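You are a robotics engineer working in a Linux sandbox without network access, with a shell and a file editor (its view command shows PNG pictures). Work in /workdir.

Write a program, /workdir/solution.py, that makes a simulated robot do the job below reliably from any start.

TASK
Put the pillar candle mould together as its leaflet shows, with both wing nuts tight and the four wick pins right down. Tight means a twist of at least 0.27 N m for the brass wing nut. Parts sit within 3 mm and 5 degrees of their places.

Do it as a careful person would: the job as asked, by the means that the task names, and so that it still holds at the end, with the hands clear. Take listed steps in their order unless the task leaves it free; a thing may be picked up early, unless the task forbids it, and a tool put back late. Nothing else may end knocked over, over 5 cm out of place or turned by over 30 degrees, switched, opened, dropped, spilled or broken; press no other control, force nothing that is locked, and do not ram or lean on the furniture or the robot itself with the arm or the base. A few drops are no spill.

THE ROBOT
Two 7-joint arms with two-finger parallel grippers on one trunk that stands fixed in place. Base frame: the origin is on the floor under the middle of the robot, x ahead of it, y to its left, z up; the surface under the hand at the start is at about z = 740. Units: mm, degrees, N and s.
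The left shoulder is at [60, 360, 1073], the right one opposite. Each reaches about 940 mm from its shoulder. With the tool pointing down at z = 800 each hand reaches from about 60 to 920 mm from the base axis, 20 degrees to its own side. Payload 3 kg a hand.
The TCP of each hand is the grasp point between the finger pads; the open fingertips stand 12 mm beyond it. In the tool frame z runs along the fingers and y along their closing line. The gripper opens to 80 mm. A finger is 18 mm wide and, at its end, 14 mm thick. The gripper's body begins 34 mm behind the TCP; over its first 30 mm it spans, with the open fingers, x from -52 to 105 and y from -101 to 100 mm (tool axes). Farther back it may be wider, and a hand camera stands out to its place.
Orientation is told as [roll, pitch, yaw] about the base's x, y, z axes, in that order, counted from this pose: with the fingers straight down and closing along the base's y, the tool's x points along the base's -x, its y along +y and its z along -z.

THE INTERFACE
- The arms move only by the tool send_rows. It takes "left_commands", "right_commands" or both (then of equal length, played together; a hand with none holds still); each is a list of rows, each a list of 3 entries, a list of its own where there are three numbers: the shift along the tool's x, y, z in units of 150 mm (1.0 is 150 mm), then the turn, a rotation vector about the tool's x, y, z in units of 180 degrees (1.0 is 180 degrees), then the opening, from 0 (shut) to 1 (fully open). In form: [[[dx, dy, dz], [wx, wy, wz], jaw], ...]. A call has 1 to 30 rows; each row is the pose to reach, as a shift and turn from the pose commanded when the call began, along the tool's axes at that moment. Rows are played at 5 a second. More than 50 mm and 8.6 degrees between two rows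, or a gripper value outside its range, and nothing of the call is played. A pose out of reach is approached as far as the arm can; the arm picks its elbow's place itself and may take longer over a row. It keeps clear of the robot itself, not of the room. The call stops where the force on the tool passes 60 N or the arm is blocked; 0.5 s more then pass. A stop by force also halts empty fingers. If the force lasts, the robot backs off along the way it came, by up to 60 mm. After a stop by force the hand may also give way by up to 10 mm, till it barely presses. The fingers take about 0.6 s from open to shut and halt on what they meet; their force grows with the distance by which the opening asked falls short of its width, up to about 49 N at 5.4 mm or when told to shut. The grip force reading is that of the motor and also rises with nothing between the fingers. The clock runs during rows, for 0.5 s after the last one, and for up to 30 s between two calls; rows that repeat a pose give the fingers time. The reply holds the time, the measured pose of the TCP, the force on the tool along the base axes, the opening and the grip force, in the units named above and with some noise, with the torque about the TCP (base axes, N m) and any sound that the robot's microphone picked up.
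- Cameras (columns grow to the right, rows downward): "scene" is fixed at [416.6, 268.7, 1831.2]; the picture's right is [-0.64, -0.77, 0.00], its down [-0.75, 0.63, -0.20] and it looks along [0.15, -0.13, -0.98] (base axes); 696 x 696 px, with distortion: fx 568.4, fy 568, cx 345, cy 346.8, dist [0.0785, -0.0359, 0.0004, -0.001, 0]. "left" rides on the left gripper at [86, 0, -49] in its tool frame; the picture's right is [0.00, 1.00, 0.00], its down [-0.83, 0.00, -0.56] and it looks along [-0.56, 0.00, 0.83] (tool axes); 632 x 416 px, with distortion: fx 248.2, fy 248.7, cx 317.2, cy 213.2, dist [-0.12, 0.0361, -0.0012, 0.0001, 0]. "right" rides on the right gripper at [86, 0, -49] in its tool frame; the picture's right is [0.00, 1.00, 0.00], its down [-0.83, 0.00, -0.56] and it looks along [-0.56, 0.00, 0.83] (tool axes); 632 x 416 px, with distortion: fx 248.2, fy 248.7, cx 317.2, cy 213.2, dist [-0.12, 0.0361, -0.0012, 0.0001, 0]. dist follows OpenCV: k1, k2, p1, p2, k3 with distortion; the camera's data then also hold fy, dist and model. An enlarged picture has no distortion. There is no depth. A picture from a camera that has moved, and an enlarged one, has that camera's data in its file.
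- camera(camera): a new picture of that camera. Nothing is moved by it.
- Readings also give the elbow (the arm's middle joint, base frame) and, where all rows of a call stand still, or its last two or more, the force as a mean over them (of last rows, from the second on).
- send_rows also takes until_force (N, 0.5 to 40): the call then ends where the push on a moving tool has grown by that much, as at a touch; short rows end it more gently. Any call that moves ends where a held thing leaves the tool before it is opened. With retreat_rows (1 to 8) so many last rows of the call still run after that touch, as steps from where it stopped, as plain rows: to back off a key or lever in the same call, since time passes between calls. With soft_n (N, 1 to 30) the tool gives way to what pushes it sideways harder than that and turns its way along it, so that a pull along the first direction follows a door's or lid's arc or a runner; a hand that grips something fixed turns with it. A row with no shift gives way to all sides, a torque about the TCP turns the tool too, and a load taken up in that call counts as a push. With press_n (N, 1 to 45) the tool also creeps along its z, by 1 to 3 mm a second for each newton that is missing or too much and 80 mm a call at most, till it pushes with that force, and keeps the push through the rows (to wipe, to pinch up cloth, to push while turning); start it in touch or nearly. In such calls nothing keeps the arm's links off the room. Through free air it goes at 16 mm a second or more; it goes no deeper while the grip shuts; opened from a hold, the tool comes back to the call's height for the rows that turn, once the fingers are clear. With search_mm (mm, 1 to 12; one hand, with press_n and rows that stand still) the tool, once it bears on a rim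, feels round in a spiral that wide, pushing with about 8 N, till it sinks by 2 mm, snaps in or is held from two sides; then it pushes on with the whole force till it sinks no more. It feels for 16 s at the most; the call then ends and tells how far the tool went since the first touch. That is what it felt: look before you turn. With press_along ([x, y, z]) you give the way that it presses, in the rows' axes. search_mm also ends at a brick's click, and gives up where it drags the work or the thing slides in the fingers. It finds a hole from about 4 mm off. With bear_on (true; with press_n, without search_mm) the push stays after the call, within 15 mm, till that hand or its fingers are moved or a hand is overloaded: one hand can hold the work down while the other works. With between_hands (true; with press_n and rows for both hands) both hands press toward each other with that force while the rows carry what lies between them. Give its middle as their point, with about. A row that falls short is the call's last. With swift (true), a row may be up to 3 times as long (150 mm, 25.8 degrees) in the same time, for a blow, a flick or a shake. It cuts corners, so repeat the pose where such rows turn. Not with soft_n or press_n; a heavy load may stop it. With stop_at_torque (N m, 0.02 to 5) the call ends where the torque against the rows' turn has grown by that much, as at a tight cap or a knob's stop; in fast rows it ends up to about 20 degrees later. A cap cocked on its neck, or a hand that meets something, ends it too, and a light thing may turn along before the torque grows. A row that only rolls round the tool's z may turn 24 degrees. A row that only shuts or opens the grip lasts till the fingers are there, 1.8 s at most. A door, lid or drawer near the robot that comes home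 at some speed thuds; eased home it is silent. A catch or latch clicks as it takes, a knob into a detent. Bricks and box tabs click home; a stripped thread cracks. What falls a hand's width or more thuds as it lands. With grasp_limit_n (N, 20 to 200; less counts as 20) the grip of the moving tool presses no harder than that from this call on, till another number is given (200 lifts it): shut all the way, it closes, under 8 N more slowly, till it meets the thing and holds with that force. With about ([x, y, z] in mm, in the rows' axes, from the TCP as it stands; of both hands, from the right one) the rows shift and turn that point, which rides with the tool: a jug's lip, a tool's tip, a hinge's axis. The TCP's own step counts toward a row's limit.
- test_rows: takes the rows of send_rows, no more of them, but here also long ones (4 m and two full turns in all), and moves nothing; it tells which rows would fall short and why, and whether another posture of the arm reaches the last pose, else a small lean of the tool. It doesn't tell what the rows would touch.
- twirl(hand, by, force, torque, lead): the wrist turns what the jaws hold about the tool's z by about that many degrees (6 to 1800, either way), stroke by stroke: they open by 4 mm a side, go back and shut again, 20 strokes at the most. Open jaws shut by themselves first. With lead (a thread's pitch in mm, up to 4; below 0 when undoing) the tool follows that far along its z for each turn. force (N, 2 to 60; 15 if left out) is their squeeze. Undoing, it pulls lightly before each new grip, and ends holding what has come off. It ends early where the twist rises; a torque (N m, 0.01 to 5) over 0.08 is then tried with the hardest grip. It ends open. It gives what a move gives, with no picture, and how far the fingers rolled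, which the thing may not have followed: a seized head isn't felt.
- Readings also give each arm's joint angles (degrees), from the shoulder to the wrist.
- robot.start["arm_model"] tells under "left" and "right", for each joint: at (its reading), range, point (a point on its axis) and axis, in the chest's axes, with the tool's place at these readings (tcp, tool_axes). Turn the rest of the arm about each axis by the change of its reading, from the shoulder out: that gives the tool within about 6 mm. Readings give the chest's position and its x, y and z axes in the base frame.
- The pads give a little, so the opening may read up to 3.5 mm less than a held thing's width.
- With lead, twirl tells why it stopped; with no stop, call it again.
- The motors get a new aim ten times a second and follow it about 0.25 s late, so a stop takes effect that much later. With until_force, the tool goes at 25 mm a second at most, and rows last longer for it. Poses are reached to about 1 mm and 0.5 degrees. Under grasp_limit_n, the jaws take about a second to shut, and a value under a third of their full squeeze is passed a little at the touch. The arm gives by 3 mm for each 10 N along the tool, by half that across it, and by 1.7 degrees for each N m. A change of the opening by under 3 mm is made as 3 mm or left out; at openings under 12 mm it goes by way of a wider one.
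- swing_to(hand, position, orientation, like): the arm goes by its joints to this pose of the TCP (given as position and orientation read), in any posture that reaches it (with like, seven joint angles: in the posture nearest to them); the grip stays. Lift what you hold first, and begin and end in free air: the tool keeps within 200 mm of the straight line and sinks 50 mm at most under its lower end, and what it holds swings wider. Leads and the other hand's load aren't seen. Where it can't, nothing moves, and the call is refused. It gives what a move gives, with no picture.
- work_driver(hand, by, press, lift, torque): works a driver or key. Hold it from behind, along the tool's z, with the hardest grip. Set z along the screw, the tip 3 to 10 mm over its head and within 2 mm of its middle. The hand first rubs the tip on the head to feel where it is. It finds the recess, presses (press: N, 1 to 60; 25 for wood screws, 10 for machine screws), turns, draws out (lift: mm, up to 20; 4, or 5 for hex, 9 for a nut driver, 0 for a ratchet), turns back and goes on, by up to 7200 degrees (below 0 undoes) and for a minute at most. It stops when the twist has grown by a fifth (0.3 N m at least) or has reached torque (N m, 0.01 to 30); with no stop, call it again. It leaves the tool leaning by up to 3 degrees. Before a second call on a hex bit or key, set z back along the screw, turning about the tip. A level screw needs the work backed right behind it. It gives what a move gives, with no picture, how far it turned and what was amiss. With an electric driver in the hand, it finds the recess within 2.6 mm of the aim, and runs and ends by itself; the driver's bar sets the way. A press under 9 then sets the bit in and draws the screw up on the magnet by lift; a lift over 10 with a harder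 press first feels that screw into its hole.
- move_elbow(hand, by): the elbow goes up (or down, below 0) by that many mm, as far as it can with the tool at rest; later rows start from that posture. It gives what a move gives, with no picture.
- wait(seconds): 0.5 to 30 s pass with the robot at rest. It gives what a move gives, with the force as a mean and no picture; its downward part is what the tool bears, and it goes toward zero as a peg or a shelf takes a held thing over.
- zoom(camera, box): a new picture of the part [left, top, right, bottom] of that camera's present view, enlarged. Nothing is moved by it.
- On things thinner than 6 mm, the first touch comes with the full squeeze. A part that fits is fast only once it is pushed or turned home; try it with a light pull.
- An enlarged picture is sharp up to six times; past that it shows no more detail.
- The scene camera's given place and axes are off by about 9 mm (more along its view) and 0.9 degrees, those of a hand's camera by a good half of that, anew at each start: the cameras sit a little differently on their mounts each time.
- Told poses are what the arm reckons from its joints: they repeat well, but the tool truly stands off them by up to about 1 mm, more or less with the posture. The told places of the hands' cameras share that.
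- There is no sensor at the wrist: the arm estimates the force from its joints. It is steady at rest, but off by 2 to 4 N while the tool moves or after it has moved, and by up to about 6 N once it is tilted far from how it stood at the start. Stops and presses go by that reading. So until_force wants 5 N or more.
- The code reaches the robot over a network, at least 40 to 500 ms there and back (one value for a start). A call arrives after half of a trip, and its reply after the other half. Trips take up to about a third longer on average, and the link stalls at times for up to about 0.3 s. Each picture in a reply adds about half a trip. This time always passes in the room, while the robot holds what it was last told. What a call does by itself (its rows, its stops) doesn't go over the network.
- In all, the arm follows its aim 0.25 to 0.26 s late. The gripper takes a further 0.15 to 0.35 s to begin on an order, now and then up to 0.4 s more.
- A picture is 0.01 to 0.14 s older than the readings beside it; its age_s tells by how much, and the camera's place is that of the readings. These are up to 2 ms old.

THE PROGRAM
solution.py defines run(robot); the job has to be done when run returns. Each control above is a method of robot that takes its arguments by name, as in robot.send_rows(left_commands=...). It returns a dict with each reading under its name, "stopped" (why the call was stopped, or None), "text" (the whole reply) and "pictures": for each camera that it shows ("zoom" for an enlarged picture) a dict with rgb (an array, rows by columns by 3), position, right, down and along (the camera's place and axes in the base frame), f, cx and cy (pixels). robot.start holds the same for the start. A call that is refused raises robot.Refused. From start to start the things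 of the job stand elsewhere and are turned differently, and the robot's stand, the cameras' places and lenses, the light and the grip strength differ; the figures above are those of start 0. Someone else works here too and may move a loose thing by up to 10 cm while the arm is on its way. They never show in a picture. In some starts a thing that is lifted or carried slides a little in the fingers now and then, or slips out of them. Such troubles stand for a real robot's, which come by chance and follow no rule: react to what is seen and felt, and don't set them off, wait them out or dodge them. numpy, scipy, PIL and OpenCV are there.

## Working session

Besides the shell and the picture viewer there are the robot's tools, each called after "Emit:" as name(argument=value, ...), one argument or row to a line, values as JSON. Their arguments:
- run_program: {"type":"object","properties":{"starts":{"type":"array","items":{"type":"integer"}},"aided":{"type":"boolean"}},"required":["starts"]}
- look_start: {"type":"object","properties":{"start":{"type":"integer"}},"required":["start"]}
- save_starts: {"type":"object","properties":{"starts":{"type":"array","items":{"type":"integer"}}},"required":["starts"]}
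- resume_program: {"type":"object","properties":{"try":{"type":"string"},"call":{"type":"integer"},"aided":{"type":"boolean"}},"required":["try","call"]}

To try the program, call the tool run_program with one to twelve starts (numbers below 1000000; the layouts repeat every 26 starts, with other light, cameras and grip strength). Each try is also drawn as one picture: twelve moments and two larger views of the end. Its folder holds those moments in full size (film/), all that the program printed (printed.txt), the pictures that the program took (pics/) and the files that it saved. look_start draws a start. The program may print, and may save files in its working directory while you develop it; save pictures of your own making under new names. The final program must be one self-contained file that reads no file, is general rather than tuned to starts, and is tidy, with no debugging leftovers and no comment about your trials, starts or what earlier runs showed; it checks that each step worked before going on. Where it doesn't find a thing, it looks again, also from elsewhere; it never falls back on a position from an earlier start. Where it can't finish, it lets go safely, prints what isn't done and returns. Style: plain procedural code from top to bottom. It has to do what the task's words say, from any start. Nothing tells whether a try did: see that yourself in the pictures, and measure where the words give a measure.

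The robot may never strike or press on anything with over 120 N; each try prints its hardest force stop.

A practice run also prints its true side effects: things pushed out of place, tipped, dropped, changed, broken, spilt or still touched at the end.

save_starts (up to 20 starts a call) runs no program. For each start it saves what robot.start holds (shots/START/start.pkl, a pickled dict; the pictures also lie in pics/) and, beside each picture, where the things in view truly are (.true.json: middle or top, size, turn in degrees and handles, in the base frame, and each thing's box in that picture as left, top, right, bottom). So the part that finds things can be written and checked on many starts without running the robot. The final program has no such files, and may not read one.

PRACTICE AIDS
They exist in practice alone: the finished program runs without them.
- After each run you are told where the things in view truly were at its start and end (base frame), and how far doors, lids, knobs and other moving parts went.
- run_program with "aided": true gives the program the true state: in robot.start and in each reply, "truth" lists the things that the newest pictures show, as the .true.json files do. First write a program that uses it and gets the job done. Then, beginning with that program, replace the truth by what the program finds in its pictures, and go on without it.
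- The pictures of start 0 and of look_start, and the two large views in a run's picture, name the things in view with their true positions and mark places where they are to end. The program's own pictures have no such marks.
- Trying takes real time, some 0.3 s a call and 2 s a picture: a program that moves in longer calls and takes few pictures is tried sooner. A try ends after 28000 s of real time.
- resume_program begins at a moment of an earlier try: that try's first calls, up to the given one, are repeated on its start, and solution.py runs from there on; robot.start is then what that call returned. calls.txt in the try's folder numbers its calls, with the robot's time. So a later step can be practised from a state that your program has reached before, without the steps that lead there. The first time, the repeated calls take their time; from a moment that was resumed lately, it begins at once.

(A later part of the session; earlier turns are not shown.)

```bash
cd /workdir/dev && cat p2_vision.py
```

```text
# ---------------------------------------------------------------- fitting shapes to pictures

def outline(view, shape, pose, blockers):
    """Points on the shape's visible edges, in its own frame, their outward normals in the picture and shades."""
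    hidden = view.hidden | cover(view, blockers, 3)
    inner = cover(view, [carry(pose, solid) for solid in shape.solids], -2)
    inner |= cover(view, [carry(pose, mark) for mark in shape.marks], 1)
    points, normals, shades = [], [], []
    for piece, shade in zip(shape.solids + shape.marks, [None] * len(shape.solids) + shape.shades):
        corners = project(view, carry(pose, piece)).clip(-5000, 5000)
        order = cv2.convexHull(np.float32(corners), returnPoints=False).ravel()
        order = np.r_[order, order[0]]
        way = np.r_[0, np.cumsum(length(np.diff(corners[order], axis=0)))]
        stops = np.linspace(0, way[-1], int(np.clip(way[-1] / 6, 14, 140)), endpoint=False) + 1
        here, ahead = (np.column_stack([np.interp(stops + d, way, c) for c in piece[order].T]) for d in (0, 0.5))
        pixels = project(view, carry(pose, here))
        along = project(view, carry(pose, ahead)) - pixels
        keep = (pixels > 4).all(1) & (pixels < vec(*hidden.shape[::-1]) - 5).all(1) & (length(along) > 1e-6)
        u, v = np.int32(pixels[keep].round()).T
        keep[keep] = ~(hidden[v, u] | (inner[v, u] & (shade is None)))
        points.append(here[keep])
        normals.append(along[keep, ::-1] * (1, -1) / length(along[keep])[:, None])
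        shades.append(np.full(keep.sum(), shade or 0))
    return np.vstack(points), np.vstack(normals), np.concatenate(shades)


def sample(image, pixels):
    pixels = np.float32(pixels)
    return cv2.remap(image, pixels[..., 0], pixels[..., 1], cv2.INTER_LINEAR, borderMode=cv2.BORDER_REPLICATE)


def contrast(image, pixels, normals, shades):
    """The strength of an edge across these normals, relative to the brightness there."""
    outside, inside = sample(image, pixels + 0.7 * normals), sample(image, pixels - 0.7 * normals)
    step = inside - outside
    return length(step) / (length(inside + outside) / 2 + 60) * np.where(step[..., 2] * shades >= 0, 1, 0.4)


def best_shift(view, pixels, normals, shades, reach):
    """The shift of an outline, within reach, that lays it best on the picture's edges, and how well it does."""
    step = max(reach / 16, 1.0)
    image = cv2.GaussianBlur(view.soft, (0, 0), 0.6 * step)
    shifts = np.mgrid[-16:17, -16:17].reshape(2, -1).T * step
    shifts = shifts[length(shifts) <= reach]
    votes = np.sqrt(contrast(image, pixels + shifts[:, None], normals * step, shades)).mean(1)
    votes *= 1 - 0.08 * (length(shifts) / reach) ** 2
    return shifts[votes.argmax()], votes.max()


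def scale_at(view, points):
    """Pixels to the millimetre."""
    return view.lens["f"] / abs((points.mean(0) - view.eye[0]).dot(view.eye[1][:, 2]))


def nearest_edges(view, pixels, normals, shades, reach):
    """Where the picture has an edge across each outline point, and whether it has one."""
    steps = np.arange(-reach - 0.5, reach + 0.6, 0.5)
    line = pixels[:, None] + steps[:, None] * normals[:, None]
    along = (normals[:, ::-1] * (1, -1))[:, None]
    strength = sum(contrast(view.soft, line + k * along, normals[:, None], shades[:, None]) for k in (-1.5, 0, 1.5)) / 3
    before, middle, after = strength[:, :-2], strength[:, 1:-1], strength[:, 2:]
    peaks = middle * (middle >= before) * (middle > after) * np.exp(-0.7 * (steps[1:-1] / reach) ** 2)
    best = np.arange(len(pixels)), peaks.argmax(1)
    bend = np.minimum(before[best] - 2 * middle[best] + after[best], -1e-9)
    offset = steps[1:-1][best[1]] + np.clip(0.25 * (before[best] - after[best]) / bend, -0.5, 0.5)
    edges = pixels + offset[:, None] * normals
    lengthwise = contrast(view.soft, edges[:, None], along, 0)[:, 0]
    return edges, (peaks[best] > 0.016) & (lengthwise < 0.6 * middle[best])


def misfit(match, pose, eye=None):
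    view, points, normals, edges = match
    return ((project(view, carry(pose, points), eye) - edges) * normals).sum(1)


def soften(errors, scale):
    return np.sign(errors) * scale * np.sqrt(np.log1p((errors / scale) ** 2))


def fit(views, shape, guess, spread, reach=0.0, blockers=(), axes=np.eye(3)):
    """Fits a shape's pose to the edges in some pictures.

    spread says how far the guess may be off along and about the axes, reach how far to search first.
    Returns the pose, the share of the outline that lies on edges, and the matched edges.
    """
    def posed(change):
        change = change * spread
        return guess[0] + axes @ change[:3], Rotation.from_rotvec(axes @ change[3:], degrees=True).as_matrix() @ guess[1]

    change, spread = np.zeros(6), np.array(spread, float)
    for window in [0] * bool(reach) + [9, 6, 4, 2.5, 2.5]:
        matches, total = [], 0
        for view in views:
            points, normals, shades = outline(view, shape, posed(change), blockers)
            if len(points) < 10:
                continue
            pixels, total = project(view, carry(posed(change), points)), total + len(points)
            if window:
                edges, found = nearest_edges(view, pixels, normals, shades, window)
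            else:
                shift, _ = best_shift(view, pixels, normals, shades, reach * scale_at(view, carry(guess, points)))
                edges, found = pixels + shift, slice(None)
            matches.append((view, points[found], normals[found], edges[found]))
        if total < 10:
            return guess, 0.0, []

        def errors(trial):
            misfits = np.concatenate([misfit(match, posed(trial)) for match in matches])
            return np.r_[soften(misfits, max(window / 4, 0.7) if window else 20) * np.sqrt(100 / total), trial]
        change = least_squares(errors, change, method="lm", x_scale="jac", max_nfev=120).x
    pose = posed(change)
    return pose, sum((abs(misfit(match, pose)) < 1.5).sum() for match in matches) / total, matches


# ---------------------------------------------------------------- searching the table

CELL = 2.0
GRID = np.stack(np.meshgrid(np.arange(250, 1060, CELL), np.arange(-400, 760, CELL), indexing="ij"), -1)


def from_above(view, height):
    """The picture laid out on a level plane above the table, as log colours, and where it is seen."""
    points = np.dstack([GRID, np.full(GRID.shape[:2], S.table + height)])
    pixels = project(view, points.reshape(-1, 3)).reshape(GRID.shape)
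    inside = (pixels > 1).all(2) & (pixels < vec(*view.hidden.shape[::-1]) - 2).all(2)
    inside &= (points - view.eye[0]) @ view.eye[1][:, 2] > 40
    steep = length(GRID - view.eye[0][:2]) < 1.25 * (view.eye[0][2] - S.table - height)
    return np.log(sample(view.soft, pixels) + 12), inside & steep & (sample(np.float32(view.hidden), pixels) == 0)


def hues(view, tone):
    """How much redder, bluer and brighter than the table top these log colours are."""
    r, g, b = np.moveaxis(tone - S.wood[view.hand], -1, 0)
    return r - g, b - (r + g) / 2, (r + g + b) / 3


def ramp(values, low, high):
    return np.float32(np.clip((values - low) / (high - low), 0, 1))


def learn_wood(view):
    tone, seen = from_above(view, 0)
    S.wood[view.hand] = np.median(tone[seen & (GRID[..., 0] < 750) & (abs(GRID[..., 1] - 150) < 300)], axis=0)


def mosaic(views, height, cue):
    """The mean of a colour cue over the pictures that show each place, and where any does."""
    total, count = 0, 0
    for view in views:
        tone, seen = from_above(view, height)
        total, count = total + seen * cue(*hues(view, tone)), count + seen
    return total / np.maximum(count, 1), count > 0


def find_bar(views, kind):
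    """The best place for the stand, the plate or the leaflet's foot, as (score, pose)."""
    half, top = {"stand": ((148, 37), STAND_TOP), "plate": ((142, 26), PLATE_ON_REST), "leaflet": ((210, 6), 5)}[kind]
    grey, seen = mosaic(views, top, lambda red, blue, bright: ramp(blue - red, 0.12, 0.28) * ramp(bright, -0.7, -0.4))
    grey = cv2.resize(np.float32(np.where(seen, grey, 0.4)), None, fx=0.5, fy=0.5, interpolation=cv2.INTER_AREA)
    best = 0.0, None
    for yaw in range(-180, 0, 2):
        u, v = (np.mgrid[-58:59, -58:59].transpose(1, 2, 0) * 2 * CELL @ turn("z", yaw)[:2, :2]).transpose(2, 0, 1)
        u, beyond, v = abs(u), (v > 0) & (kind == "leaflet"), abs(v)
        body = (u < half[0]) & (v < half[1])
        holes = (np.hypot(np.minimum(abs(u - SEATS[2]), abs(u - SEATS[3])), v) < 13) & (kind == "plate")
        ends, sides = (u < half[0] + 16) & (v < half[1]) & ~body, (u < half[0]) & (v < half[1] + 14) & ~body
        parts = (body & ~holes, 1.0), (ends, -0.3), (sides & ~beyond, -0.7), (holes, -0.5)
        kernel = sum(weight * part / max(part.sum(), 1) for part, weight in parts)
        score = cv2.filter2D(grey, -1, np.float32(kernel))
        i, j = np.unravel_index(score.argmax(), score.shape)
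        if score[i, j] > best[0]:
            base = S.table + (PLATE_ON_REST - PLATE_THICK) * (kind == "plate")
            best = float(score[i, j]), upright([*(GRID[2 * i, 2 * j] + CELL / 2), base], yaw)
    return best


def find_bench(views):
    """The work place: a pose on the tape with x along it, and the width from there to the table's edge."""
    tape, seen = mosaic(views, 0, lambda red, blue, bright: ramp(blue - red, 0.4, 0.7))
    wood, _ = mosaic(views, 0, lambda red, blue, bright: ramp(-abs(blue - red), -0.25, -0.15))

    def profile(cue, yaw):
        bins = np.int32((GRID[seen] - (650, 0)) @ turn("z", yaw)[:2, 1] / 4 + 200.5).clip(0, 449)
        return np.bincount(bins, cue[seen], 450) / np.maximum(np.bincount(bins, minlength=450), 200)

    def stripes(yaw):
        across = np.convolve(profile(tape, yaw), np.ones(3) / 3, "same")
        return (across - np.maximum(np.roll(across, 5), np.roll(across, -5)))[:260]
    yaw = max(np.arange(-25, 25.1, 0.5), key=lambda angle: stripes(angle).max())
    middle = stripes(yaw).argmax()
    bare = profile(wood, yaw)[middle:]
    width = 4 * (np.convolve(bare, np.r_[-np.ones(10), np.ones(10)], "same")[125:].argmax() + 125)
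    return upright(vec(650, 0, S.table) + turn("z", yaw)[:, 1] * 4 * (middle - 200), yaw), width


def rods(stand):
    return [carry(stand, drum(4, STAND_TOP, ROD_TOP - 9, x)) for x in RODS]


def solve_mount(hand, matches, stand, stand_spread):
    """Finds how a camera truly sits on its hand, from the stand's edges in several pictures."""
    def errors(x):
        pose = chain(stand, upright(x[6:9], x[9]))
        misfits = [soften(misfit(m, pose, nudged(m[0].told, x[:6])), 0.8) * np.sqrt(30 / len(m[1])) for m in matches]
        return np.r_[np.concatenate(misfits), x[:6] / vec(5, 5, 8, 0.6, 0.6, 0.6) / 2, x[6:] / stand_spread / 2]
    x = least_squares(errors, np.zeros(10), x_scale="jac").x
    S.mount_error[hand] = x[:6]
    return chain(stand, upright(x[6:9], x[9]))
```

```bash
cd /workdir/dev && cat p3_find.py p4_plan.py
```

```text
def average(image, inner, outer, sector=None):
    """The mean of a map over a ring round each cell, or over one eighth of that ring."""
    reach = int(outer / CELL) + 1
    x, y = np.mgrid[-reach:reach + 1, -reach:reach + 1] * CELL
    kernel = (np.hypot(x, y) >= inner) & (np.hypot(x, y) < outer)
    if sector is not None:
        kernel &= abs(wrap(heading((x, y)) - 45 * sector)) < 30
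    return cv2.filter2D(np.float32(image), -1, np.float32(kernel / kernel.sum()))


def likeness(view, kind):
    """A map of how much each place looks like a loose part of this kind, and where it can tell."""
    tone, seen = from_above(view, SEEN_AT[kind])
    red, blue, bright = hues(view, tone)
    if kind == "plug":
        cue = ramp(red, 0.35, 0.6) * ramp(-bright, 0.1, 0.4)
        score = average(cue, 0, 20) - average(cue, 31, 37)
    elif kind == "guide":
        cue = ramp(blue - red, 0.6, 1.0)
        score = np.sort([average(cue, 11, 18, k) for k in range(8)], axis=0)[1] - average(cue, 25, 31)
    elif kind == "tube":
        cue = bright + 0.7 * (blue - red)
        rims = [average(cue, 19, 22.5, k) - average(cue, 11, 16, k) for k in range(8)]
        score = ramp(np.min(rims, axis=0), 0.1, 0.8) * ramp(-average(bright, 0, 14), 0.3, 0.7)
        score *= ramp(-average(red, 0, 14), -0.3, -0.15)
    elif kind == "nut":
        cue = ramp(-blue - 0.5 * red.clip(0), 0.12, 0.35) * ramp(-red, -0.45, -0.3)
        score = 2.2 * (average(cue, 0, 17) - 1.5 * average(cue, 26, 34))
    else:
        cue = ramp(-bright, 0.8, 1.2) * ramp(-abs(red + 0.15), -0.4, -0.25)
        score = average(cue, 0, 6) - average(cue, 13, 18)
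    return score.clip(0, 1), average(seen, 0, 14 if kind == "pin" else 26) > 0.99


def spot(views, kind):
    """The places that look like a part of this kind in these pictures, as (score, xy), best first."""
    scores, seen = np.swapaxes([likeness(view, kind) for view in views], 0, 1)
    score = (scores * seen).sum(0) / np.maximum(seen.sum(0), min(len(views), 1.5))
    across = (GRID - S.bench[0][:2]) @ S.bench[1][:2, 1]
    score[(across < -60) | (across > S.bench_width)] = 0
    found = []
    while score.max() > 0.15 and len(found) < 12:
        best = np.unravel_index(score.argmax(), score.shape)
        apart = length(GRID - GRID[best])
        weights = (score - 0.7 * score[best]).clip(0) * (apart < 14)
        found.append((float(score[best]), np.tensordot(weights, GRID, 2) / weights.sum()))
        score[apart < 30] = 0
    return found


# ---------------------------------------------------------------- keeping clear of things

def shell(xs, ys, zs):
    """Points all over the faces of a box."""
    ticks = [np.linspace(low, high, int(abs(high - low) / 12) + 2) for low, high in (xs, ys, zs)]
    points = block(*ticks)
    return points[sum(np.isin(points[:, k], ticks[k][[0, -1]]) for k in range(3)) > 0]


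HAND = np.vstack([shell((-22, 22), (-101, 101), (-34, -90)), shell((-52, -22), (-18, 18), (-44, -82)),
                  shell((78, 110), (-14, 14), (-47, -82)), shell((-20, 20), (45, 88), (-105, -135)),
                  *(shell((x, x + 12), (-12, 12), (-102 + x / 4, -110 + x / 4)) for x in (30, 45, 60)),
                  *(ring(45, z)[::3] for z in range(-100, -240, -20))])


def wrist_place(hand, position, axes):
    """Where the arm's wrist joint lies when the tool stands like this."""
    top = position - 207 * axes[:, 2]
    outward = top - SHOULDER[hand]
    outward -= outward.dot(axes[:, 2]) * axes[:, 2]
    return top - 88 * outward / length(outward)


def in_reach(hand, position, attitude):
    """Whether the arm takes this pose with its elbow up and its wrist joints clear of their ends."""
    axes = frame(attitude)
    arm = wrist_place(hand, position, axes) - SHOULDER[hand]
    stretch, twist = length(arm), SIDE[hand] * (attitude[0] - bearing(hand, position))
    if not (270 < stretch < 709 and -192 < twist < (45 if attitude[1] < -20 else 105)):
        return False
    forearm = 12 + np.degrees(np.arccos((47600 + stretch ** 2) / (786 * stretch)) - np.arcsin(arm[2] / stretch))
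    outward, sideways = np.degrees(np.arcsin(axes[:, 2] @ turn("z", heading(arm))[:, :2]))
    return outward < 10 or 90 - forearm - outward > abs(sideways) / 2 - 22


def yaws(hand, position, step=10):
    """The yaws that the wrist can take at this place."""
    return bearing(hand, position) + SIDE[hand] * np.arange(-195, 106, step)


def hull_points(hand, position, attitude, opening, load=None):
    """Points on the outside of the hand, the lower arm and the load."""
    axes = frame(attitude)
    wrist = wrist_place(hand, position, axes)
    inward = (SHOULDER[hand] - wrist) / length(SHOULDER[hand] - wrist)
    girth = ring(62, 0)[::6] @ np.array([np.cross(inward, UP), np.cross(inward, np.cross(inward, UP)), inward])
    arm = [wrist + reach * inward + girth for reach in range(-40, 200, 30)]
    carried = [carry(load.held, solid[::3]) for solid in solids_of(load.kind)] if load else []
    return np.vstack([carry((position, axes), np.vstack([HAND, *fingers(opening)[1:], *carried]))] + arm)


def solids_of(kind):
    return SHAPES[kind].solids or [shell((-142, 142), (-26, 26), (0, PLATE_THICK))]


def slab(pose, half, top, middle=(0, 0), slope=0.0, radius=0.0):
    """An obstacle that is solid all the way down, with its top this high above the pose."""
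    x, y, _ = carry(pose, [*middle, 0])
    yaw = np.radians(heading(pose[1][:, 0]))
    return [x, y, np.cos(yaw), np.sin(yaw), *half, radius, pose[0][2] + top, slope]


def column(points):
    middle = (points[:, :2].min(0) + points[:, :2].max(0)) / 2
    return slab(upright([*middle, 0]), (0, 0), points[:, 2].max(), radius=length(points[:, :2] - middle).max())


def obstacles(but=None):
    found = S.scenery + [slab(S.stand, (148, 37), STAND_TOP)]
    found += [slab(S.stand, (0, 0), ROD_TOP, (x, 0), radius=4) for x in RODS]
    for part in S.parts:
        if part is not but and part.held is None:
            if part.kind == "plate":
                found.append(slab(part.pose, (142, 26), PLATE_THICK))
            else:
                found += [column(carry(part.pose, solid)) for solid in solids_of(part.kind)]
    return np.array(found)


def gaps(points, around):
    """How far these points stay from each obstacle nearby."""
    near = length(around[:, :2] - points[0, :2]) < 420 + around[:, 4:6].max(1)
    x, y, cos, sin, half_u, half_v, radius, top, slope = np.float32(around[near]).T[:, :, None]
    px, py, pz = np.float32(points).T
    u, v = (px - x) * cos + (py - y) * sin, (py - y) * cos - (px - x) * sin
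    a, b = abs(u) - half_u, abs(v) - half_v
    beside = np.hypot(a.clip(0), b.clip(0)) + np.maximum(a, b).clip(None, 0) - radius
    above = (pz - top - slope * v.clip(-half_v, half_v)) / np.hypot(1, slope)
    return np.maximum(beside, above).min(1)


def ranked(options, opening, but=None):
    """Sorts options (hand, position, attitude, cost) by cost and crowding; drops those that hit something."""
    around, rated = obstacles(but), []
    for hand, position, attitude, cost in options:
        if in_reach(hand, position, attitude):
            points = hull_points(hand, position, attitude, opening)
            gap = gaps(points, around)
            if gap.min() > 0.5 and points[:, 2].min() > S.table + 0.5:
                cost += (((16 - gap).clip(0) ** 2).sum() + 16 * abs(attitude[0] - S.att[hand][0]) / 180) / 16
                rated.append(SimpleNamespace(hand=hand, position=position, attitude=vec(*attitude), cost=cost))
    return sorted(rated, key=lambda option: option.cost)


def load_of(hand):
    return next((part for part in S.parts if part.held is not None and part.hand == hand), None)


def route(hand, position, attitude):
    """Way points up, across and down to a pose, high enough for the hand and its load to pass over all."""
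    def drawn_in(place):
        outward = (place - SHOULDER[hand]) * (1, 1, 0)
        return place - outward * max(1 - 770 / length(outward), 0)
    start, begin, around = S.at[hand], S.att[hand], obstacles()
    level = [(start, begin), (position, attitude)]
    if length(attitude - begin) > 15:
        level[1:1] = (drawn_in(start), begin), (drawn_in(position), attitude)
        if max(abs(begin[1]), abs(attitude[1])) > 20 and abs(attitude[0] - begin[0]) > 20:
            level[2:2] = (drawn_in(start), begin * (1, 0, 0)), (drawn_in(position), attitude * (1, 0, 0))
    steps = [(a + share * (b - a), p + share * (q - p)) for (a, p), (b, q) in zip(level, level[1:])
             for share in np.linspace(0, 1, int(2 + length(b - a) / 15 + length(q - p) / 8))]
    height = max(start[2], position[2])
    for place, turned in steps:
        while gaps(hull_points(hand, vec(*place[:2], height), turned, S.jaw[hand], load_of(hand)), around).min() < 18:
            height += 10
    return [(vec(*place[:2], height), turned) for place, turned in level] + [(position, attitude)]


def travel(hand, position, attitude):
    """Goes to a pose by a clear way, with the other arm parked."""
    other = "right" if hand == "left" else "left"
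    if length(S.at[other] - PARK[other]) > 20 and length(position - PARK[hand]) > 0:
        travel(other, PARK[other], (0, 0, 0))
    way = route(hand, vec(*position), vec(*attitude))
    for (last, before), (place, turned) in zip(way[:1] + way, way):
        if length(place - last) + length(turned - before) > 0.01 or place[2] > S.at[hand][2] + 2:
            go(hand, place, turned)
```

```bash
cd /workdir/dev && cat p5_survey.py p6_handle.py
```

```text
# ---------------------------------------------------------------- getting to know the table

LOOKOUTS = (((560, 150, 1100), (0, 15, 0)), ((540, 380, 1080), (0, 15, 0)), ((750, 380, 1080), (0, 10, 0)),
            ((700, 30, 1080), (-20, 10, 0)), ((540, -40, 1080), (-10, 15, 0)))


def go(hand, position=None, attitude=None, **options):
    stopped = move(hand, position, attitude, **options)
    if stopped:
        raise Trouble("the arm stopped on its way: " + stopped)


def look_round(shift=(0, 0, 0)):
    """Pictures of the whole work place from high above."""
    views = []
    for position, attitude in LOOKOUTS:
        go("left", vec(*position) + shift, attitude)
        views.append(look("left"))
    return views


def silhouettes(but=None):
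    """The solids of the parts, as they may hide something in a picture."""
    return [carry(part.pose, solid) for part in S.parts if part is not but for solid in solids_of(part.kind)]


def stand_edges(views, spread, reach):
    """The stand's edges in those of the pictures that show it well."""
    fits = [fit([view], SHAPES["stand"], S.stand, spread, reach, rods(S.stand) + silhouettes()) for view in views]
    return [match for _, quality, matches in fits if quality > 0.6 for match in matches]


def calibrate_left(views):
    """Finds the stand, the table's height and how the left camera sits on its hand."""
    matches = stand_edges(views, (10, 10, 10, 0.7, 0.7, 3), 25)
    S.stand = solve_mount("left", matches, S.stand, vec(30, 30, 30, 5))
    for yaw in (-180, -90, 0, 80):
        go("left", vec(*S.stand[0][:2], S.at["left"][2]), (yaw, 0, 0))
        go("left", S.stand[0] + 175 * UP)
        matches += stand_edges([look("left"), look("left", S.stand[0] + STAND_TOP * UP, 70)], (3, 3, 3, 0.5, 0.5, 1), 6)
    S.stand = solve_mount("left", matches, S.stand, vec(30, 30, 30, 5))
    set_jaws("left", 0)
    go("left", carry(S.stand, (RODS[0], 0, 175)), (0, 0, 0))
    go("left", carry(S.stand, (RODS[0], 0, ROD_TOP + TIP + 20)))
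    if not move("left", S.at["left"] - 50 * UP, step=5, until_force=7):
        raise Trouble("the stand's rod is not where it was seen")
    S.table = S.at["left"][2] - TIP - ROD_TOP
    go("left", S.at["left"] + 50 * UP)
    S.stand = solve_mount("left", matches, (vec(*S.stand[0][:2], S.table), S.stand[1]), vec(5, 5, 0.01, 2))
    S.jaw["left"] = 80
    for yaw in heading(S.stand[1][:, 0]) + vec(-90, 90):
        go("left", S.stand[0] + 160 * UP, (yaw, 0, 0))
        go("left", S.stand[0] + 50 * UP)
        matches += stand_edges([look("left"), look("left", S.stand[0] + STAND_TOP * UP, 45)], (1, 1, 1, 0.2, 0.2, 0.5), 3)
        go("left", S.stand[0] + 160 * UP)
    S.stand = solve_mount("left", matches, S.stand, vec(5, 5, 0.01, 2))
    S.calibrated.add("left")
    for view in views:
        view.eye = nudged(view.told, S.mount_error["left"])


def new_part(kind, pose):
    S.parts.append(SimpleNamespace(kind=kind, pose=pose, held=None, hand=None, placed=False))


def loose(kind):
    return [part for part in S.parts if part.kind == kind and not part.placed]


def map_scenery(views):
    """Notes the leaflets, the neighbours' things, the pin holder and the plate's rest as obstacles."""
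    _, leaflet = find_bar(views, "leaflet")
    foot = carry(inverse(S.bench), leaflet[0])[0]
    left_edge, back = S.bench_width, (S.bench[0], S.bench[1] @ turn("z", -90))
    pins = np.array([pin.pose[0] for pin in loose("pin")])
    holder = upright([*pins[:, :2].mean(0), S.table], heading(np.linalg.svd(pins - pins.mean(0))[2][0]))
    S.scenery = [slab(leaflet, (210, 72), 135, (0, 66), slope=1.83),
                 slab(back, (250, 72), 135, (380, foot + 70), slope=1.83),
                 slab(back, (250, 72), 135, (-left_edge - 320, foot + 70), slope=1.83),
                 slab(S.bench, (300, 250), 78, (foot - 120, -312)),
                 slab(S.bench, (300, 250), 55, (foot - 120, left_edge + 280)),
                 slab(holder, (90, 25), 40), slab(loose("plate")[0].pose, (95, 38), 0)]


def survey():
    go("right", PARK["right"], (0, 0, 0))
    views = look_round()
    learn_wood(views[0])
    _, S.stand = find_bar(views, "stand")
    calibrate_left(views)
    S.bench, S.bench_width = find_bench(views)
    new_part("plate", find_bar(views, "plate")[1])
    for kind, count in COUNT.items():
        for score, place in spot(views, kind)[:count]:
            new_part(kind, upright([*place, S.table + PIN_IN_HOLDER * (kind == "pin")]))
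    map_scenery(views)


# ---------------------------------------------------------------- picking up and putting down

def extent(part):
    return carry(part.pose, np.vstack(solids_of(part.kind)))


def in_front(view, piece, part):
    return length(piece - view.eye[0]).min() < length(extent(part) - view.eye[0]).min()


def sight(part, views, spread, reach, axes=np.eye(3), needed=0.5):
    """Fits a part's pose to some pictures. Returns whether the part is there."""
    pieces = rods(S.stand) + silhouettes(part)
    blockers = [piece for piece in pieces if any(in_front(view, piece, part) for view in views)]
    shape = SHAPES[part.kind]
    if part.kind == "plug" and part.held is not None:  # the rubber squashes
        scale = (1, (reading(part.hand, "opening") + 1.5) / WIDTH["plug"], 1)
        shape = shape_of([solid * scale for solid in shape.solids], [mark * scale for mark in shape.marks])
    pose, quality, _ = fit(views, shape, part.pose, spread, reach, blockers, axes)
    if quality > needed:
        part.pose = pose
    return quality > needed


def vantages(target):
    """Two poses from which the left camera sees a place from different sides."""
    around, options = obstacles(), []
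    for distance in (170, 240, 320, 420):
        for attitude in ((yaw, tilt, 0) for yaw in yaws("left", target, 30) for tilt in (0, 15)):
            position = aim("left", target, distance, attitude)
            eye = carry((position, frame(attitude)), S.mount["left"][0])
            screened = (gaps(np.linspace(target, eye, 30)[6:], around) < 8).any()
            options.append(("left", position, attitude, distance / 20 + 20 * screened))
    options = ranked(options, 80)
    if len(options) < 2:
        return options
    first, ray = options[0], (lambda option: frame(option.attitude) @ S.mount["left"][1][:, 2])
    return first, min(options[1:], key=lambda option: option.cost - 25 * min(length(ray(option) - ray(first)), 0.75))


def postures(kind):
    """The ways that a part may lie, as rotations."""
    ways = [(0, 0, 0)]
    if kind == "nut":
        ways += [(yaw, 0, 0) for yaw in range(15, 180, 15)]
        ways += [(yaw, 90, roll) for yaw in range(0, 360, 15) for roll in (71, 90, 109)]
    elif kind == "pin":
        ways += [(yaw, 87, 0) for yaw in range(0, 360, 4)]
    elif kind == "tube":
        ways += [(yaw, slant, 0) for slant in (20, 70) for yaw in range(0, 360, 30)]
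        ways += [(yaw, 90, 0) for yaw in range(0, 180, 10)]
    else:
        ways += [(0, 180, 0)] + [(yaw, slant, 0) for slant in (25, 55, 90, 150) for yaw in range(0, 360, 20)]
    return turn("ZYZ", ways)


def recognise(kind, views, place, blockers):
    """The pose in which a part lying on a place explains the pictures best, as (quality, pose)."""
    shape, guesses = SHAPES[kind], []
    for axes in postures(kind):
        points = np.vstack(shape.solids) @ axes.T
        middle = np.vstack(shape.solids[:1 if kind == "pin" else None]).mean(0) @ axes.T
        pose, votes = (place - (*middle[:2], points[:, 2].min()), axes), 0
        for view in views:
            edge, normals, shades = outline(view, shape, pose, blockers)
            if len(edge) >= 10:
                edge = carry(pose, edge)
                votes += best_shift(view, project(view, edge), normals, shades, 12 * scale_at(view, edge))[1]
        guesses.append((votes, pose))
    guesses.sort(key=lambda guess: -guess[0])
    fits = [fit(views, shape, pose, (8, 8, 4, 8, 8, 8), 12, blockers) for _, pose in guesses[:8]]
    pose, quality, _ = max(fits, key=lambda result: result[1])
    return quality, pose


def examine(part, place):
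    """Looks closely at a place from two sides. Returns whether the part is there, in whatever posture."""
    views, target = [], place + 12 * UP
    for vantage in vantages(target):
        S.jaw["left"] = 80
        travel("left", vantage.position, vantage.attitude)
        views.append(look("left", target[None], 75))
    quality, pose = recognise(part.kind, views, place, rods(S.stand))
    if quality > 0.6:
        part.pose = pose
    return quality > 0.6


def check_load(part):
    """Measures how a part lies in the fingers."""
    part.pose = chain(tool_pose(part.hand), part.held)
    view = look(part.hand, extent(part), 12)
    if not sight(part, [view], (2, 0.4, 2, 0.4, 3, 3 if part.kind == "nut" else 0.6), 6, view.tool[1], 0.4):
        raise Trouble("the " + part.kind + " is not seen in the fingers")
    part.held = chain(inverse(view.tool), part.pose)


def grip_point(part, tilt):
    """Where the TCP holds a part: on its axis, but high enough for the finger tips to clear what it lies on."""
    point = carry(part.pose, (0, 0, GRIP_HEIGHT[part.kind]))
    floor = S.table if part.kind == "plate" else max(extent(part)[:, 2].min(), S.table)
    return vec(*point[:2], max(point[2], floor + 0.8 + abs(turn("y", tilt)[2]) @ (9, 0, TIP)))


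def grip_yaw(part):
    return heading(part.pose[1][:, 2]) if lean(part.pose) > 12 else heading(part.pose[1][:, 0]) + 90


def grips(part, hand):
    """The ways to grip a part. A lying one is best taken with the tool leaning towards its top."""
    slant, axes, choices = lean(part.pose), part.pose[1], yaws(hand, part.pose[0])
    if part.kind in KEYED or slant > 12:
        choices = grip_yaw(part) + np.arange(-360, 361, 180)
    for yaw in choices:
        ideal = np.cos(np.radians(yaw - heading(axes[:, 2]))) * min(slant, 60) * (slant > 12)
        for tilt in (0, 10, -10, 20, -20, 30, -30, 40, -40, 48, -48) + (5, -5, 15, -15, 25, -25, 35, -35) * (len(choices) < 9):
            cost = min(abs(tilt - ideal) / 2, 20 + abs(tilt) / 4) if slant > 12 else 4 * (tilt != 0) + abs(tilt) / 10
            yield hand, grip_point(part, tilt), (yaw, tilt, 0), cost + 60 * (hand == "right")


def pick(part, hands=("left", "right")):
    opening = WIDTH[part.kind] + 13
    options = ranked([grip for hand in hands for grip in grips(part, hand)], opening, part)
    if not options:
        raise Trouble("there is no room to grip the " + part.kind)
    hand, attitude, before = options[0].hand, options[0].attitude, part.pose
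    S.jaw[hand] = opening
    travel(hand, options[0].position + 70 * UP, attitude)
    spread = (5, 5, 0.2, 1.5, 1.5, 3) if part.kind == "pin" or lean(before) > 12 else (5, 5, 0.2, 0.1, 0.1, 3)
    if not sight(part, [look(hand, extent(part), 25)], spread, 12):
        raise Trouble("the " + part.kind + " is not where it was")
    position = grip_point(part, attitude[1])
    if part.kind in KEYED or lean(before) > 15:
        attitude[0] += wrap(grip_yaw(part) - attitude[0], 180)
    go(hand, position + 25 * UP, attitude)
    go(hand, position, step=8, until_force=10)
    width = set_jaws(hand, 0)
    if not -4.5 - 13 * (part.kind == "plug") < width - WIDTH[part.kind] < 3:
        raise Trouble("the grip on the " + part.kind + " failed")
    shift, axes = chain(inverse(tool_pose(hand)), part.pose)
    shift[1] = -GRIP_HEIGHT[part.kind] * axes[1, 2]
    part.hand, part.held = hand, (shift, axes if part.kind in KEYED else axes @ turn("z", heading(axes[1]) - 90))
    go(hand, position + 20 * UP, step=15)


def carrying(part, place, yaw):
    """The tool's position and attitude that stand a held part upright at a place."""
    x, y, z = part.held[1][:, 2]
    attitude = vec(yaw, heading((np.hypot(y, z), x)), heading((-z, -y)))
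    return place - frame(attitude) @ part.held[0], attitude


def let_go(part):
    hand = part.hand
    part.pose = chain(tool_pose(hand), part.held)
    set_jaws(hand, WIDTH[part.kind] + 11)
    part.held = None
    go(hand, S.at[hand] + 60 * UP, step=20)


def free_spots(near):
    """Places on the table with much room round them, that the left hand reaches from straight above."""
    around = obstacles()
    spots = block(np.arange(460, 740, 20), np.arange(-100, 520, 20), (S.table,))
    room = np.array([gaps(spot[None], around).min() for spot in spots])
    worth = room.clip(None, 110) - length(spots - near) / 40 - (length((spots - SHOULDER["left"])[:, :2]) - 720).clip(0)
    for _ in range(6):
        best = spots[worth.argmax()]
        worth[length(spots - best) < 70] = -np.inf
        yield best


def resting(part, spot, attitude):
    """Where the tool has to be for its load to touch the table at a spot."""
    points = carry(chain((np.zeros(3), frame(attitude)), part.held), np.vstack(solids_of(part.kind)))
    return spot - (*points[:, :2].mean(0), points[:, 2].min())


def landings(part, spots):
    """The ways to put a held part down: upright, else on its side, else as it was taken."""
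    x, _, z = part.held[1][:, 2]
    erect, hand = heading((-z, x)), part.hand
    for spot in spots:
        for tilt in {S.att[hand][1].round(), 0, *np.linspace(-55, 55, 23), erect if abs(erect) < 55 else 0}:
            slant = abs(wrap(tilt - erect))
            if slant < FALLS_UPRIGHT[part.kind]:
                cost = slant
            elif abs(slant - 90) < 11 or abs(slant - lean(part.pose)) < 3:
                cost = 100 + abs(slant - 90)
            else:
                continue
            for yaw in yaws(hand, spot, 15):
                position, extra = resting(part, spot, (yaw, tilt, 0)), 0
                if slant > 45:  # it has to be taken up again with the tool leaning towards its top
                    top = wrap(heading(frame((yaw, tilt, 0)) @ part.held[1][:, 2]))
                    again = ranked([("left", position, (top, 45, 0), 0)], WIDTH[part.kind] + 13)
                    extra = again[0].cost if again else 50
                yield hand, position, (yaw, tilt, 0), cost + extra


def set_down(part):
    """Puts a held part down on a free spot, as nearly upright as the hand can."""
    options = ranked(landings(part, free_spots(part.pose[0])), WIDTH[part.kind] + 11)
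    if not options:
        raise Trouble("there is no room to put the " + part.kind + " down")
    hand, attitude = part.hand, options[0].attitude
    spot = options[0].position - resting(part, np.zeros(3), attitude)
    travel(hand, options[0].position + 12 * UP, attitude)
    check_load(part)
    go(hand, resting(part, spot, attitude) - 0.7 * UP, step=4)
    let_go(part)
```

```bash
cd /workdir/dev; cat x_hook.py; cat off.py; cat fv.py; cat old_p6.py
```

```text
import pickle, time
np.set_printoptions(suppress=True, linewidth=200, precision=2)
_n = [0]
def dump(view, name=None):
    d = dict(vars(view)); d.pop('soft'); d.pop('tone', None)
    pickle.dump(d, open((name or 'v%03d' % view.n) + '.pkl', 'wb'))
_look = look
def look(*a, **k):
    v = _look(*a, **k); v.n = _n[0]; _n[0] += 1; dump(v); return v
def info(hand='left'):
    return f"p{reading(hand,'position')} a{tool_attitude(hand)} F{reading(hand,'contact_force')} Tz{reading(hand,'torque')[2]} o{reading(hand,'opening')} g{reading(hand,'gripper_force')} q{reading(hand,'joint angles').astype(int)} t{S.reply['clock']}"
def save_state(name):
    d = {k: v for k, v in vars(S).items() if k not in ('robot', 'reply')}
    pickle.dump(d, open(name + '.state', 'wb')); LOG(f"STATE {name} t{S.reply['clock']}")
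_fit = fit
_names = {id(v): k for k, v in SHAPES.items()}
def fit(views, shape, guess, spread, reach=0.0, blockers=(), axes=np.eye(3)):
    pose, q, m = _fit(views, shape, guess, spread, reach, blockers, axes)
    if S.parts:
        d = (pose[0] - guess[0]) @ axes; r = Rotation.from_matrix(pose[1] @ guess[1].T).as_rotvec(degrees=True) @ axes
        LOG(f"  fit {_names.get(id(shape))} v{views[0].n} q{q:.2f} n{sum(len(x[1]) for x in m)} d{d} r{r}")
        for v in views:
            pickle.dump((_names.get(id(shape)), guess, spread, reach, list(blockers), axes, pose, q, shape), open(f'f{v.n:03d}_{_names.get(id(shape))}_{len(_log)}.pkl', 'wb'))
    return pose, q, m
_log = []
def LOG(*a):
    s = " ".join(map(str, a))
    _log.append(s); open('log.txt', 'a').write(s + '\n')
_send = send
def send(hand, rows, **o):
    r = _send(hand, rows, **o)
    LOG(f"    {hand[0]} {len(rows)}r e{reading(hand,'position')-S.at[hand]} {info(hand)} {o or ''} {(r or '')[:110]}")
    return r
def wrap_log(name):
    f = globals()[name]
    def g(*a, **k):
        LOG(f"{name} " + ' '.join(f"{x.kind}@{x.pose[0]}" if hasattr(x, 'kind') else str(x)[:40] for x in a)); t = time.time()
        r = f(*a, **k)
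        return r
    globals()[name] = g
print = LOG
def load_state(robot, f):
    begin(robot) if 'pictures' in robot.start and 'left' in robot.start['pictures'] and 'right' in robot.start['pictures'] else None
    for k, v in pickle.load(open('/workdir/runs/' + f + '.state', 'rb')).items(): setattr(S, k, v)
    S.robot, S.reply = robot, robot.start
    if 'left_position' not in S.reply: pause()
    for h in SIDE:
        resync(h)
        if not load_of(h): S.jaw[h] = float(reading(h, 'opening'))
import pickle, glob, json, numpy as np, cv2
from types import SimpleNamespace
np.set_printoptions(suppress=True, linewidth=200, precision=2)
for f in sorted(glob.glob('/workdir/dev/p[0-9]_*.py')): exec(open(f).read())
def loadv(f):
    v = SimpleNamespace(**pickle.load(open(f,'rb')))
    v.soft = cv2.GaussianBlur(np.float32(v.rgb), (0, 0), 0.8)
    return v
def show(ims, cols=2, scale=1.0, out='/workdir/dev/m.png'):
    ims=[np.dstack([m]*3) if m.ndim==2 else m for m in ims]
    ims=[cv2.resize(np.uint8(np.clip(np.nan_to_num(m),0,255)),None,fx=scale,fy=scale,interpolation=cv2.INTER_AREA if scale<1 else cv2.INTER_CUBIC) for m in ims]
    w=max(m.shape[1] for m in ims); h=max(m.shape[0] for m in ims)
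    W=np.zeros((h*((len(ims)+cols-1)//cols),w*cols,3),np.uint8)
    for i,m in enumerate(ims): W[i//cols*h:i//cols*h+m.shape[0], i%cols*w:i%cols*w+m.shape[1]]=m
    cv2.imwrite(out,W[...,::-1])
def truth(s):
    T={}
    for t in json.load(open(f'/workdir/shots/{s%26}/pics/000_scene.true.json'))['things']:
        T.setdefault(t['name'].split()[-1],[]).append(t)
    return T

def overlay(view, shape, pose, blockers=(), im=None, col=(255,0,255)):
    if im is None: im=view.rgb.copy()
    pts,n,_=outline(view,shape,pose,blockers)
    if len(pts):
        for u,v in project(view,carry(pose,pts)): cv2.circle(im,(int(u*16),int(v*16)),10,col,-1,cv2.LINE_AA,4)
    return im
def setup(s):
    S.table=740.; S.wood={}; S.mount_error={'left':np.zeros(6)}
    V=[loadv(f'/workdir/runs/008_start{s}/{n}.pkl') for n in ['o0','o1','o2','o3','o4','c0','c1','c2']]
    learn_wood(V[0]); sc,st=find_bar(V[:5],'stand'); M=[]; Q=[]
    for v in V:
        p,q,m=fit([v],SHAPES['stand'],st,(10,10,10,.7,.7,3),25,rods(st)); Q.append(round(q,2))
        if q>0.5: M+=m
    st=solve_mount('left',M,st,vec(30,30,30,5)); S.table=st[0][2]; S.stand=st
    for v in V: v.eye=nudged(v.told,S.mount_error['left'])
    return V,sc,Q
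def oldview(f):
    pic,r=pickle.load(open(f,'rb')); told=camera_pose(pic); m=np.load('/workdir/dev/cal0.npy')[:6]
    o=r['left_orientation']; tool=(np.array(r['left_position']), turn('xyz',o)@frame((0,0,0)))
    v=SimpleNamespace(hand='left',lens=pic,rgb=pic['rgb'],told=told,eye=nudged(told,m),tool=tool)
    v.soft=cv2.GaussianBlur(np.float32(v.rgb),(0,0),0.8); v.hidden=cover(v,[carry(tool,p) for p in fingers(r['left_opening'])],4)
    return v
def tri(views,pix):
    return least_squares(lambda P: np.concatenate([project(v,P)[0]-p for v,p in zip(views,pix)]), [600,0,760.])
def shapefit(views, make, g0, poses, spread, iters=3, blockers=(), steps=(0.5,0.15)):
    g=np.array(g0,float)
    for it in range(iters):
        poses=[fit(views,make(g),p,spread,0,blockers)[0] for p in poses]
        blur=[cv2.GaussianBlur(v.soft,(0,0),1.8 if it<1 else 0.6) for v in views]
        def cost(g):
            c=0
            for p in poses:
                for v,b in zip(views,blur):
                    pts,n,sh=outline(v,make(g),p,blockers)
                    if len(pts)>5: c+=np.sqrt(contrast(b,project(v,carry(p,pts)),n,sh)).mean()
            return c
        best=cost(g)
        for st in steps:
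            for i in range(len(g)):
                for sg in (1,-1):
                    while True:
                        h=g.copy(); h[i]+=sg*st; c=cost(h)
                        if c<=best: break
                        g,best=h,c
    return g,poses
def load_run(run, state='survey'):
    d=glob.glob(f'/workdir/runs/{run}*/')[0]
    for k,v in pickle.load(open(d+state+'.state','rb')).items(): setattr(S,k,v)
    def V(a,b=None):
        out=[loadv(d+f'v{i:03d}.pkl') for i in range(a,(b or a)+1)]
        for v in out: v.eye=nudged(v.told,S.mount_error[v.hand])
        return out
    return V
# fv.py run scale cols fitfile-prefixes... : overlays of logged fits
exec(open('/workdir/dev/off.py').read())
import sys
d=glob.glob(f'/workdir/runs/{sys.argv[1]}*/')[0]; ims=[]
for a in sys.argv[4:]:
    v=loadv(d+f'v{int(a):03d}.pkl'); im=v.rgb.copy(); im[v.hidden]=im[v.hidden]*0.75
    for f in sorted(glob.glob(d+f'f{int(a):03d}_*')):
        name,guess,spread,reach,bl,axes,pose,q,*sh=pickle.load(open(f,'rb'))
        shape=sh[0] if sh else SHAPES[name or 'plug']
        overlay(v,shape,pose,bl,im,(255,0,255) if q>0.6 else (255,255,0))
    if len(sys.argv[2].split('c'))>1: im=im[88:328,166:466]
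    ims.append(im)
show(ims,int(sys.argv[3]),float(sys.argv[2].rstrip('c')))


# ---------------------------------------------------------------- picking and placing

GRIP_HEIGHT = {"plug": 18.5, "tube": 58.0, "guide": 19.5, "pin": 115.0, "nut": 15.0}  # of the TCP over the part's foot
WIDTH = {"plug": 46.0, "tube": 43.0, "guide": 37.5, "pin": 13.0, "nut": 39.0}


def extent(part):
    return carry(part.pose, np.vstack(solids_of(part.kind)))


def sight(part, view, spread, reach, axes=np.eye(3)):
    """Fits a part's pose to a picture. Returns whether the part is there."""
    blockers = rods(S.stand) + [piece for piece in silhouettes(part) if in_front(view, piece, part)]
    shape = SHAPES[part.kind]
    if part.kind == "plug" and part.held is not None:  # the rubber squashes
        scale = (1, (reading(part.hand, "opening") + 1.5) / WIDTH["plug"], 1)
        shape = shape_of([solid * scale for solid in shape.solids], [mark * scale for mark in shape.marks])
    pose, quality, _ = fit([view], shape, part.pose, spread, reach, blockers, axes)
    if quality > 0.6:
        part.pose = pose
    return quality > 0.6


def in_front(view, piece, part):
    return length(piece - view.eye[0]).min() < length(extent(part) - view.eye[0]).min()


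def check_load(part, view):
    """Measures how a part lies in the fingers."""
    part.pose = chain(view.tool, part.held)
    if not sight(part, view, (3, 0.4, 1.5, 0.4, 2, 1), 6, view.tool[1]):
        raise Trouble("the " + part.kind + " is not seen in the fingers")
    part.held = chain(inverse(view.tool), part.pose)


def grips(part, hands, tilts):
    position = part.pose[0] + GRIP_HEIGHT[part.kind] * UP
    for hand in hands:
        for tilt in tilts:
            for yaw in yaws(hand, position):
                outward = -np.sign(tilt) * np.cos(np.radians(yaw - bearing(hand, position)))
                if abs(tilt) <= 20 or outward > 0.3:
                    yield hand, position, (yaw, tilt, 0), 4 * (tilt != 0) + abs(tilt) / 10 + 8 * (hand == "right")


def pick(part, hands=("left", "right"), tilts=(0, 10, -10, 20, -20, 30, 40, 48)):
    opening = WIDTH[part.kind] + 14
    options = ranked(grips(part, hands, tilts), opening, part)
    if not options:
        raise Trouble("there is no room to grip the " + part.kind)
    grip = options[0]
    hand, before = grip.hand, part.pose[0]
    S.jaw[hand] = opening
    travel(hand, grip.position + 75 * UP, grip.attitude)
    if not sight(part, look(hand, extent(part), 30), (5, 5, 0.2, 0.1, 0.1, 1), 12):
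        raise Trouble("the " + part.kind + " is not where it was")
    position = grip.position + part.pose[0] - before
    go(hand, position + 40 * UP)
    go(hand, position, step=8, until_force=10)
    width = set_jaws(hand, 0)
    if not -5 - 13 * (part.kind == "plug") < width - WIDTH[part.kind] < 3:
        raise Trouble("the grip on the " + part.kind + " failed")
    shift, axes = chain(inverse(tool_pose(hand)), upright(part.pose[0], grip.attitude[0]))
    part.hand, part.held = hand, (shift * (1, 0, 1), axes)
    go(hand, position + 30 * UP, step=15)
    check_load(part, look(hand, carry(tool_pose(hand), carry(part.held, np.vstack(solids_of(part.kind)))), 12))
    return grip


def carrying(part, place, yaw):
    """The tool's position and attitude that stand a held part upright at a place."""
    x, y, z = part.held[1][:, 2]
    attitude = vec(yaw, heading((np.hypot(y, z), x)), heading((-z, -y)))
    return place - frame(attitude) @ part.held[0], attitude


def let_go(part, extra=10):
    hand = part.hand
    part.pose = chain(tool_pose(hand), part.held)
    set_jaws(hand, WIDTH[part.kind] + extra)
    part.held = None
    go(hand, S.at[hand] + 60 * UP, step=20)


def best_yaw(part, place):
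    options = ((part.hand, *carrying(part, place + 3 * UP, yaw), 0) for yaw in yaws(part.hand, place, 6))
    options = ranked(options, WIDTH[part.kind] + 10)
    if not options:
        raise Trouble("there is no room to put the " + part.kind + " down")
    return options[0]


def relay(part):
    """Stands a held part on a free spot that the left hand reaches from straight above."""
    around, hand = obstacles(), part.hand
    spots = block(np.arange(420, 640, 20), np.arange(-100, 520, 20), (S.table,))
    room = np.array([gaps(spot[None], around).min() for spot in spots]).clip(None, 90)
    worth = room - length(spots - part.pose[0]) / 50 - (length((spots - SHOULDER[hand])[:, :2]) - 720).clip(0)
    place = spots[worth.argmax()]
    pose = best_yaw(part, place)
    travel(hand, pose.position + 25 * UP, pose.attitude)
    check_load(part, look(hand))
    position, attitude = carrying(part, place, pose.attitude[0])
    go(hand, position + 8 * UP, attitude)
    go(hand, position - 0.8 * UP, step=4)
    let_go(part)
    part.pose = upright([*part.pose[0][:2], S.table])


def fetch(part):
    """Takes a part into the left hand from straight above, by way of a free spot if need be."""
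    grip = pick(part)
    if grip.hand != "left" or grip.attitude[1] != 0:
        relay(part)
        pick(part, ["left"], [0])


def sight_stand(view):
    pose, quality, _ = fit([view], SHAPES["stand"], S.stand, (1.5, 1.5, 0.05, 0.02, 0.02, 0.4), 4,
                           rods(S.stand) + silhouettes())
    if quality < 0.6:
        raise Trouble("the stand is not where it was")
    S.stand = pose


def seat_plug(plug, seat):
    fetch(plug)
    pose = best_yaw(plug, carry(S.stand, (seat, 0, SEAT_FLOOR)))
    travel("left", pose.position + 45 * UP, pose.attitude)
    view = look("left", np.vstack([carry(tool_pose("left"), plug.held[0])[None], carry(S.stand, ring(24, STAND_TOP, seat))]), 40)
    check_load(plug, view)
    sight_stand(view)
    position, attitude = carrying(plug, carry(S.stand, (seat, 0, SEAT_FLOOR)), pose.attitude[0])
    go("left", position + 8 * UP, attitude)
    go("left", position - 2.5 * UP, step=3)
    print("plug depth", (reading("left", "position") - position), reading("left", "contact_force"))
    let_go(plug)
    plug.placed = True
    plug.pose = upright(carry(S.stand, (seat, 0, SEAT_FLOOR)))
    sight(plug, look("left", extent(plug), 25), (2, 2, 0.2, 0.1, 0.1, 1), 3)
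    print("plug at", carry(inverse(S.stand), plug.pose[0]))


def seat_tube(tube, plug):
    fetch(tube)
    pose = best_yaw(tube, plug.pose[0] + PLUG_FLANGE * UP)
    travel("left", pose.position + 60 * UP, pose.attitude)
    check_load(tube, look("left"))
    sight(plug, look("left", extent(plug), 25), (2, 2, 0.2, 0.1, 0.1, 1), 3)
    position, attitude = carrying(tube, plug.pose[0] + PLUG_FLANGE * UP, pose.attitude[0])
    go("left", position + 14 * UP, attitude)
    for z in (8, 5, 2, -1, -3, -6):
        go("left", position + z * UP, step=3)
        print("tube depth", z, (reading("left", "position") - position), reading("left", "contact_force"))
    let_go(tube)
    tube.placed = True
```

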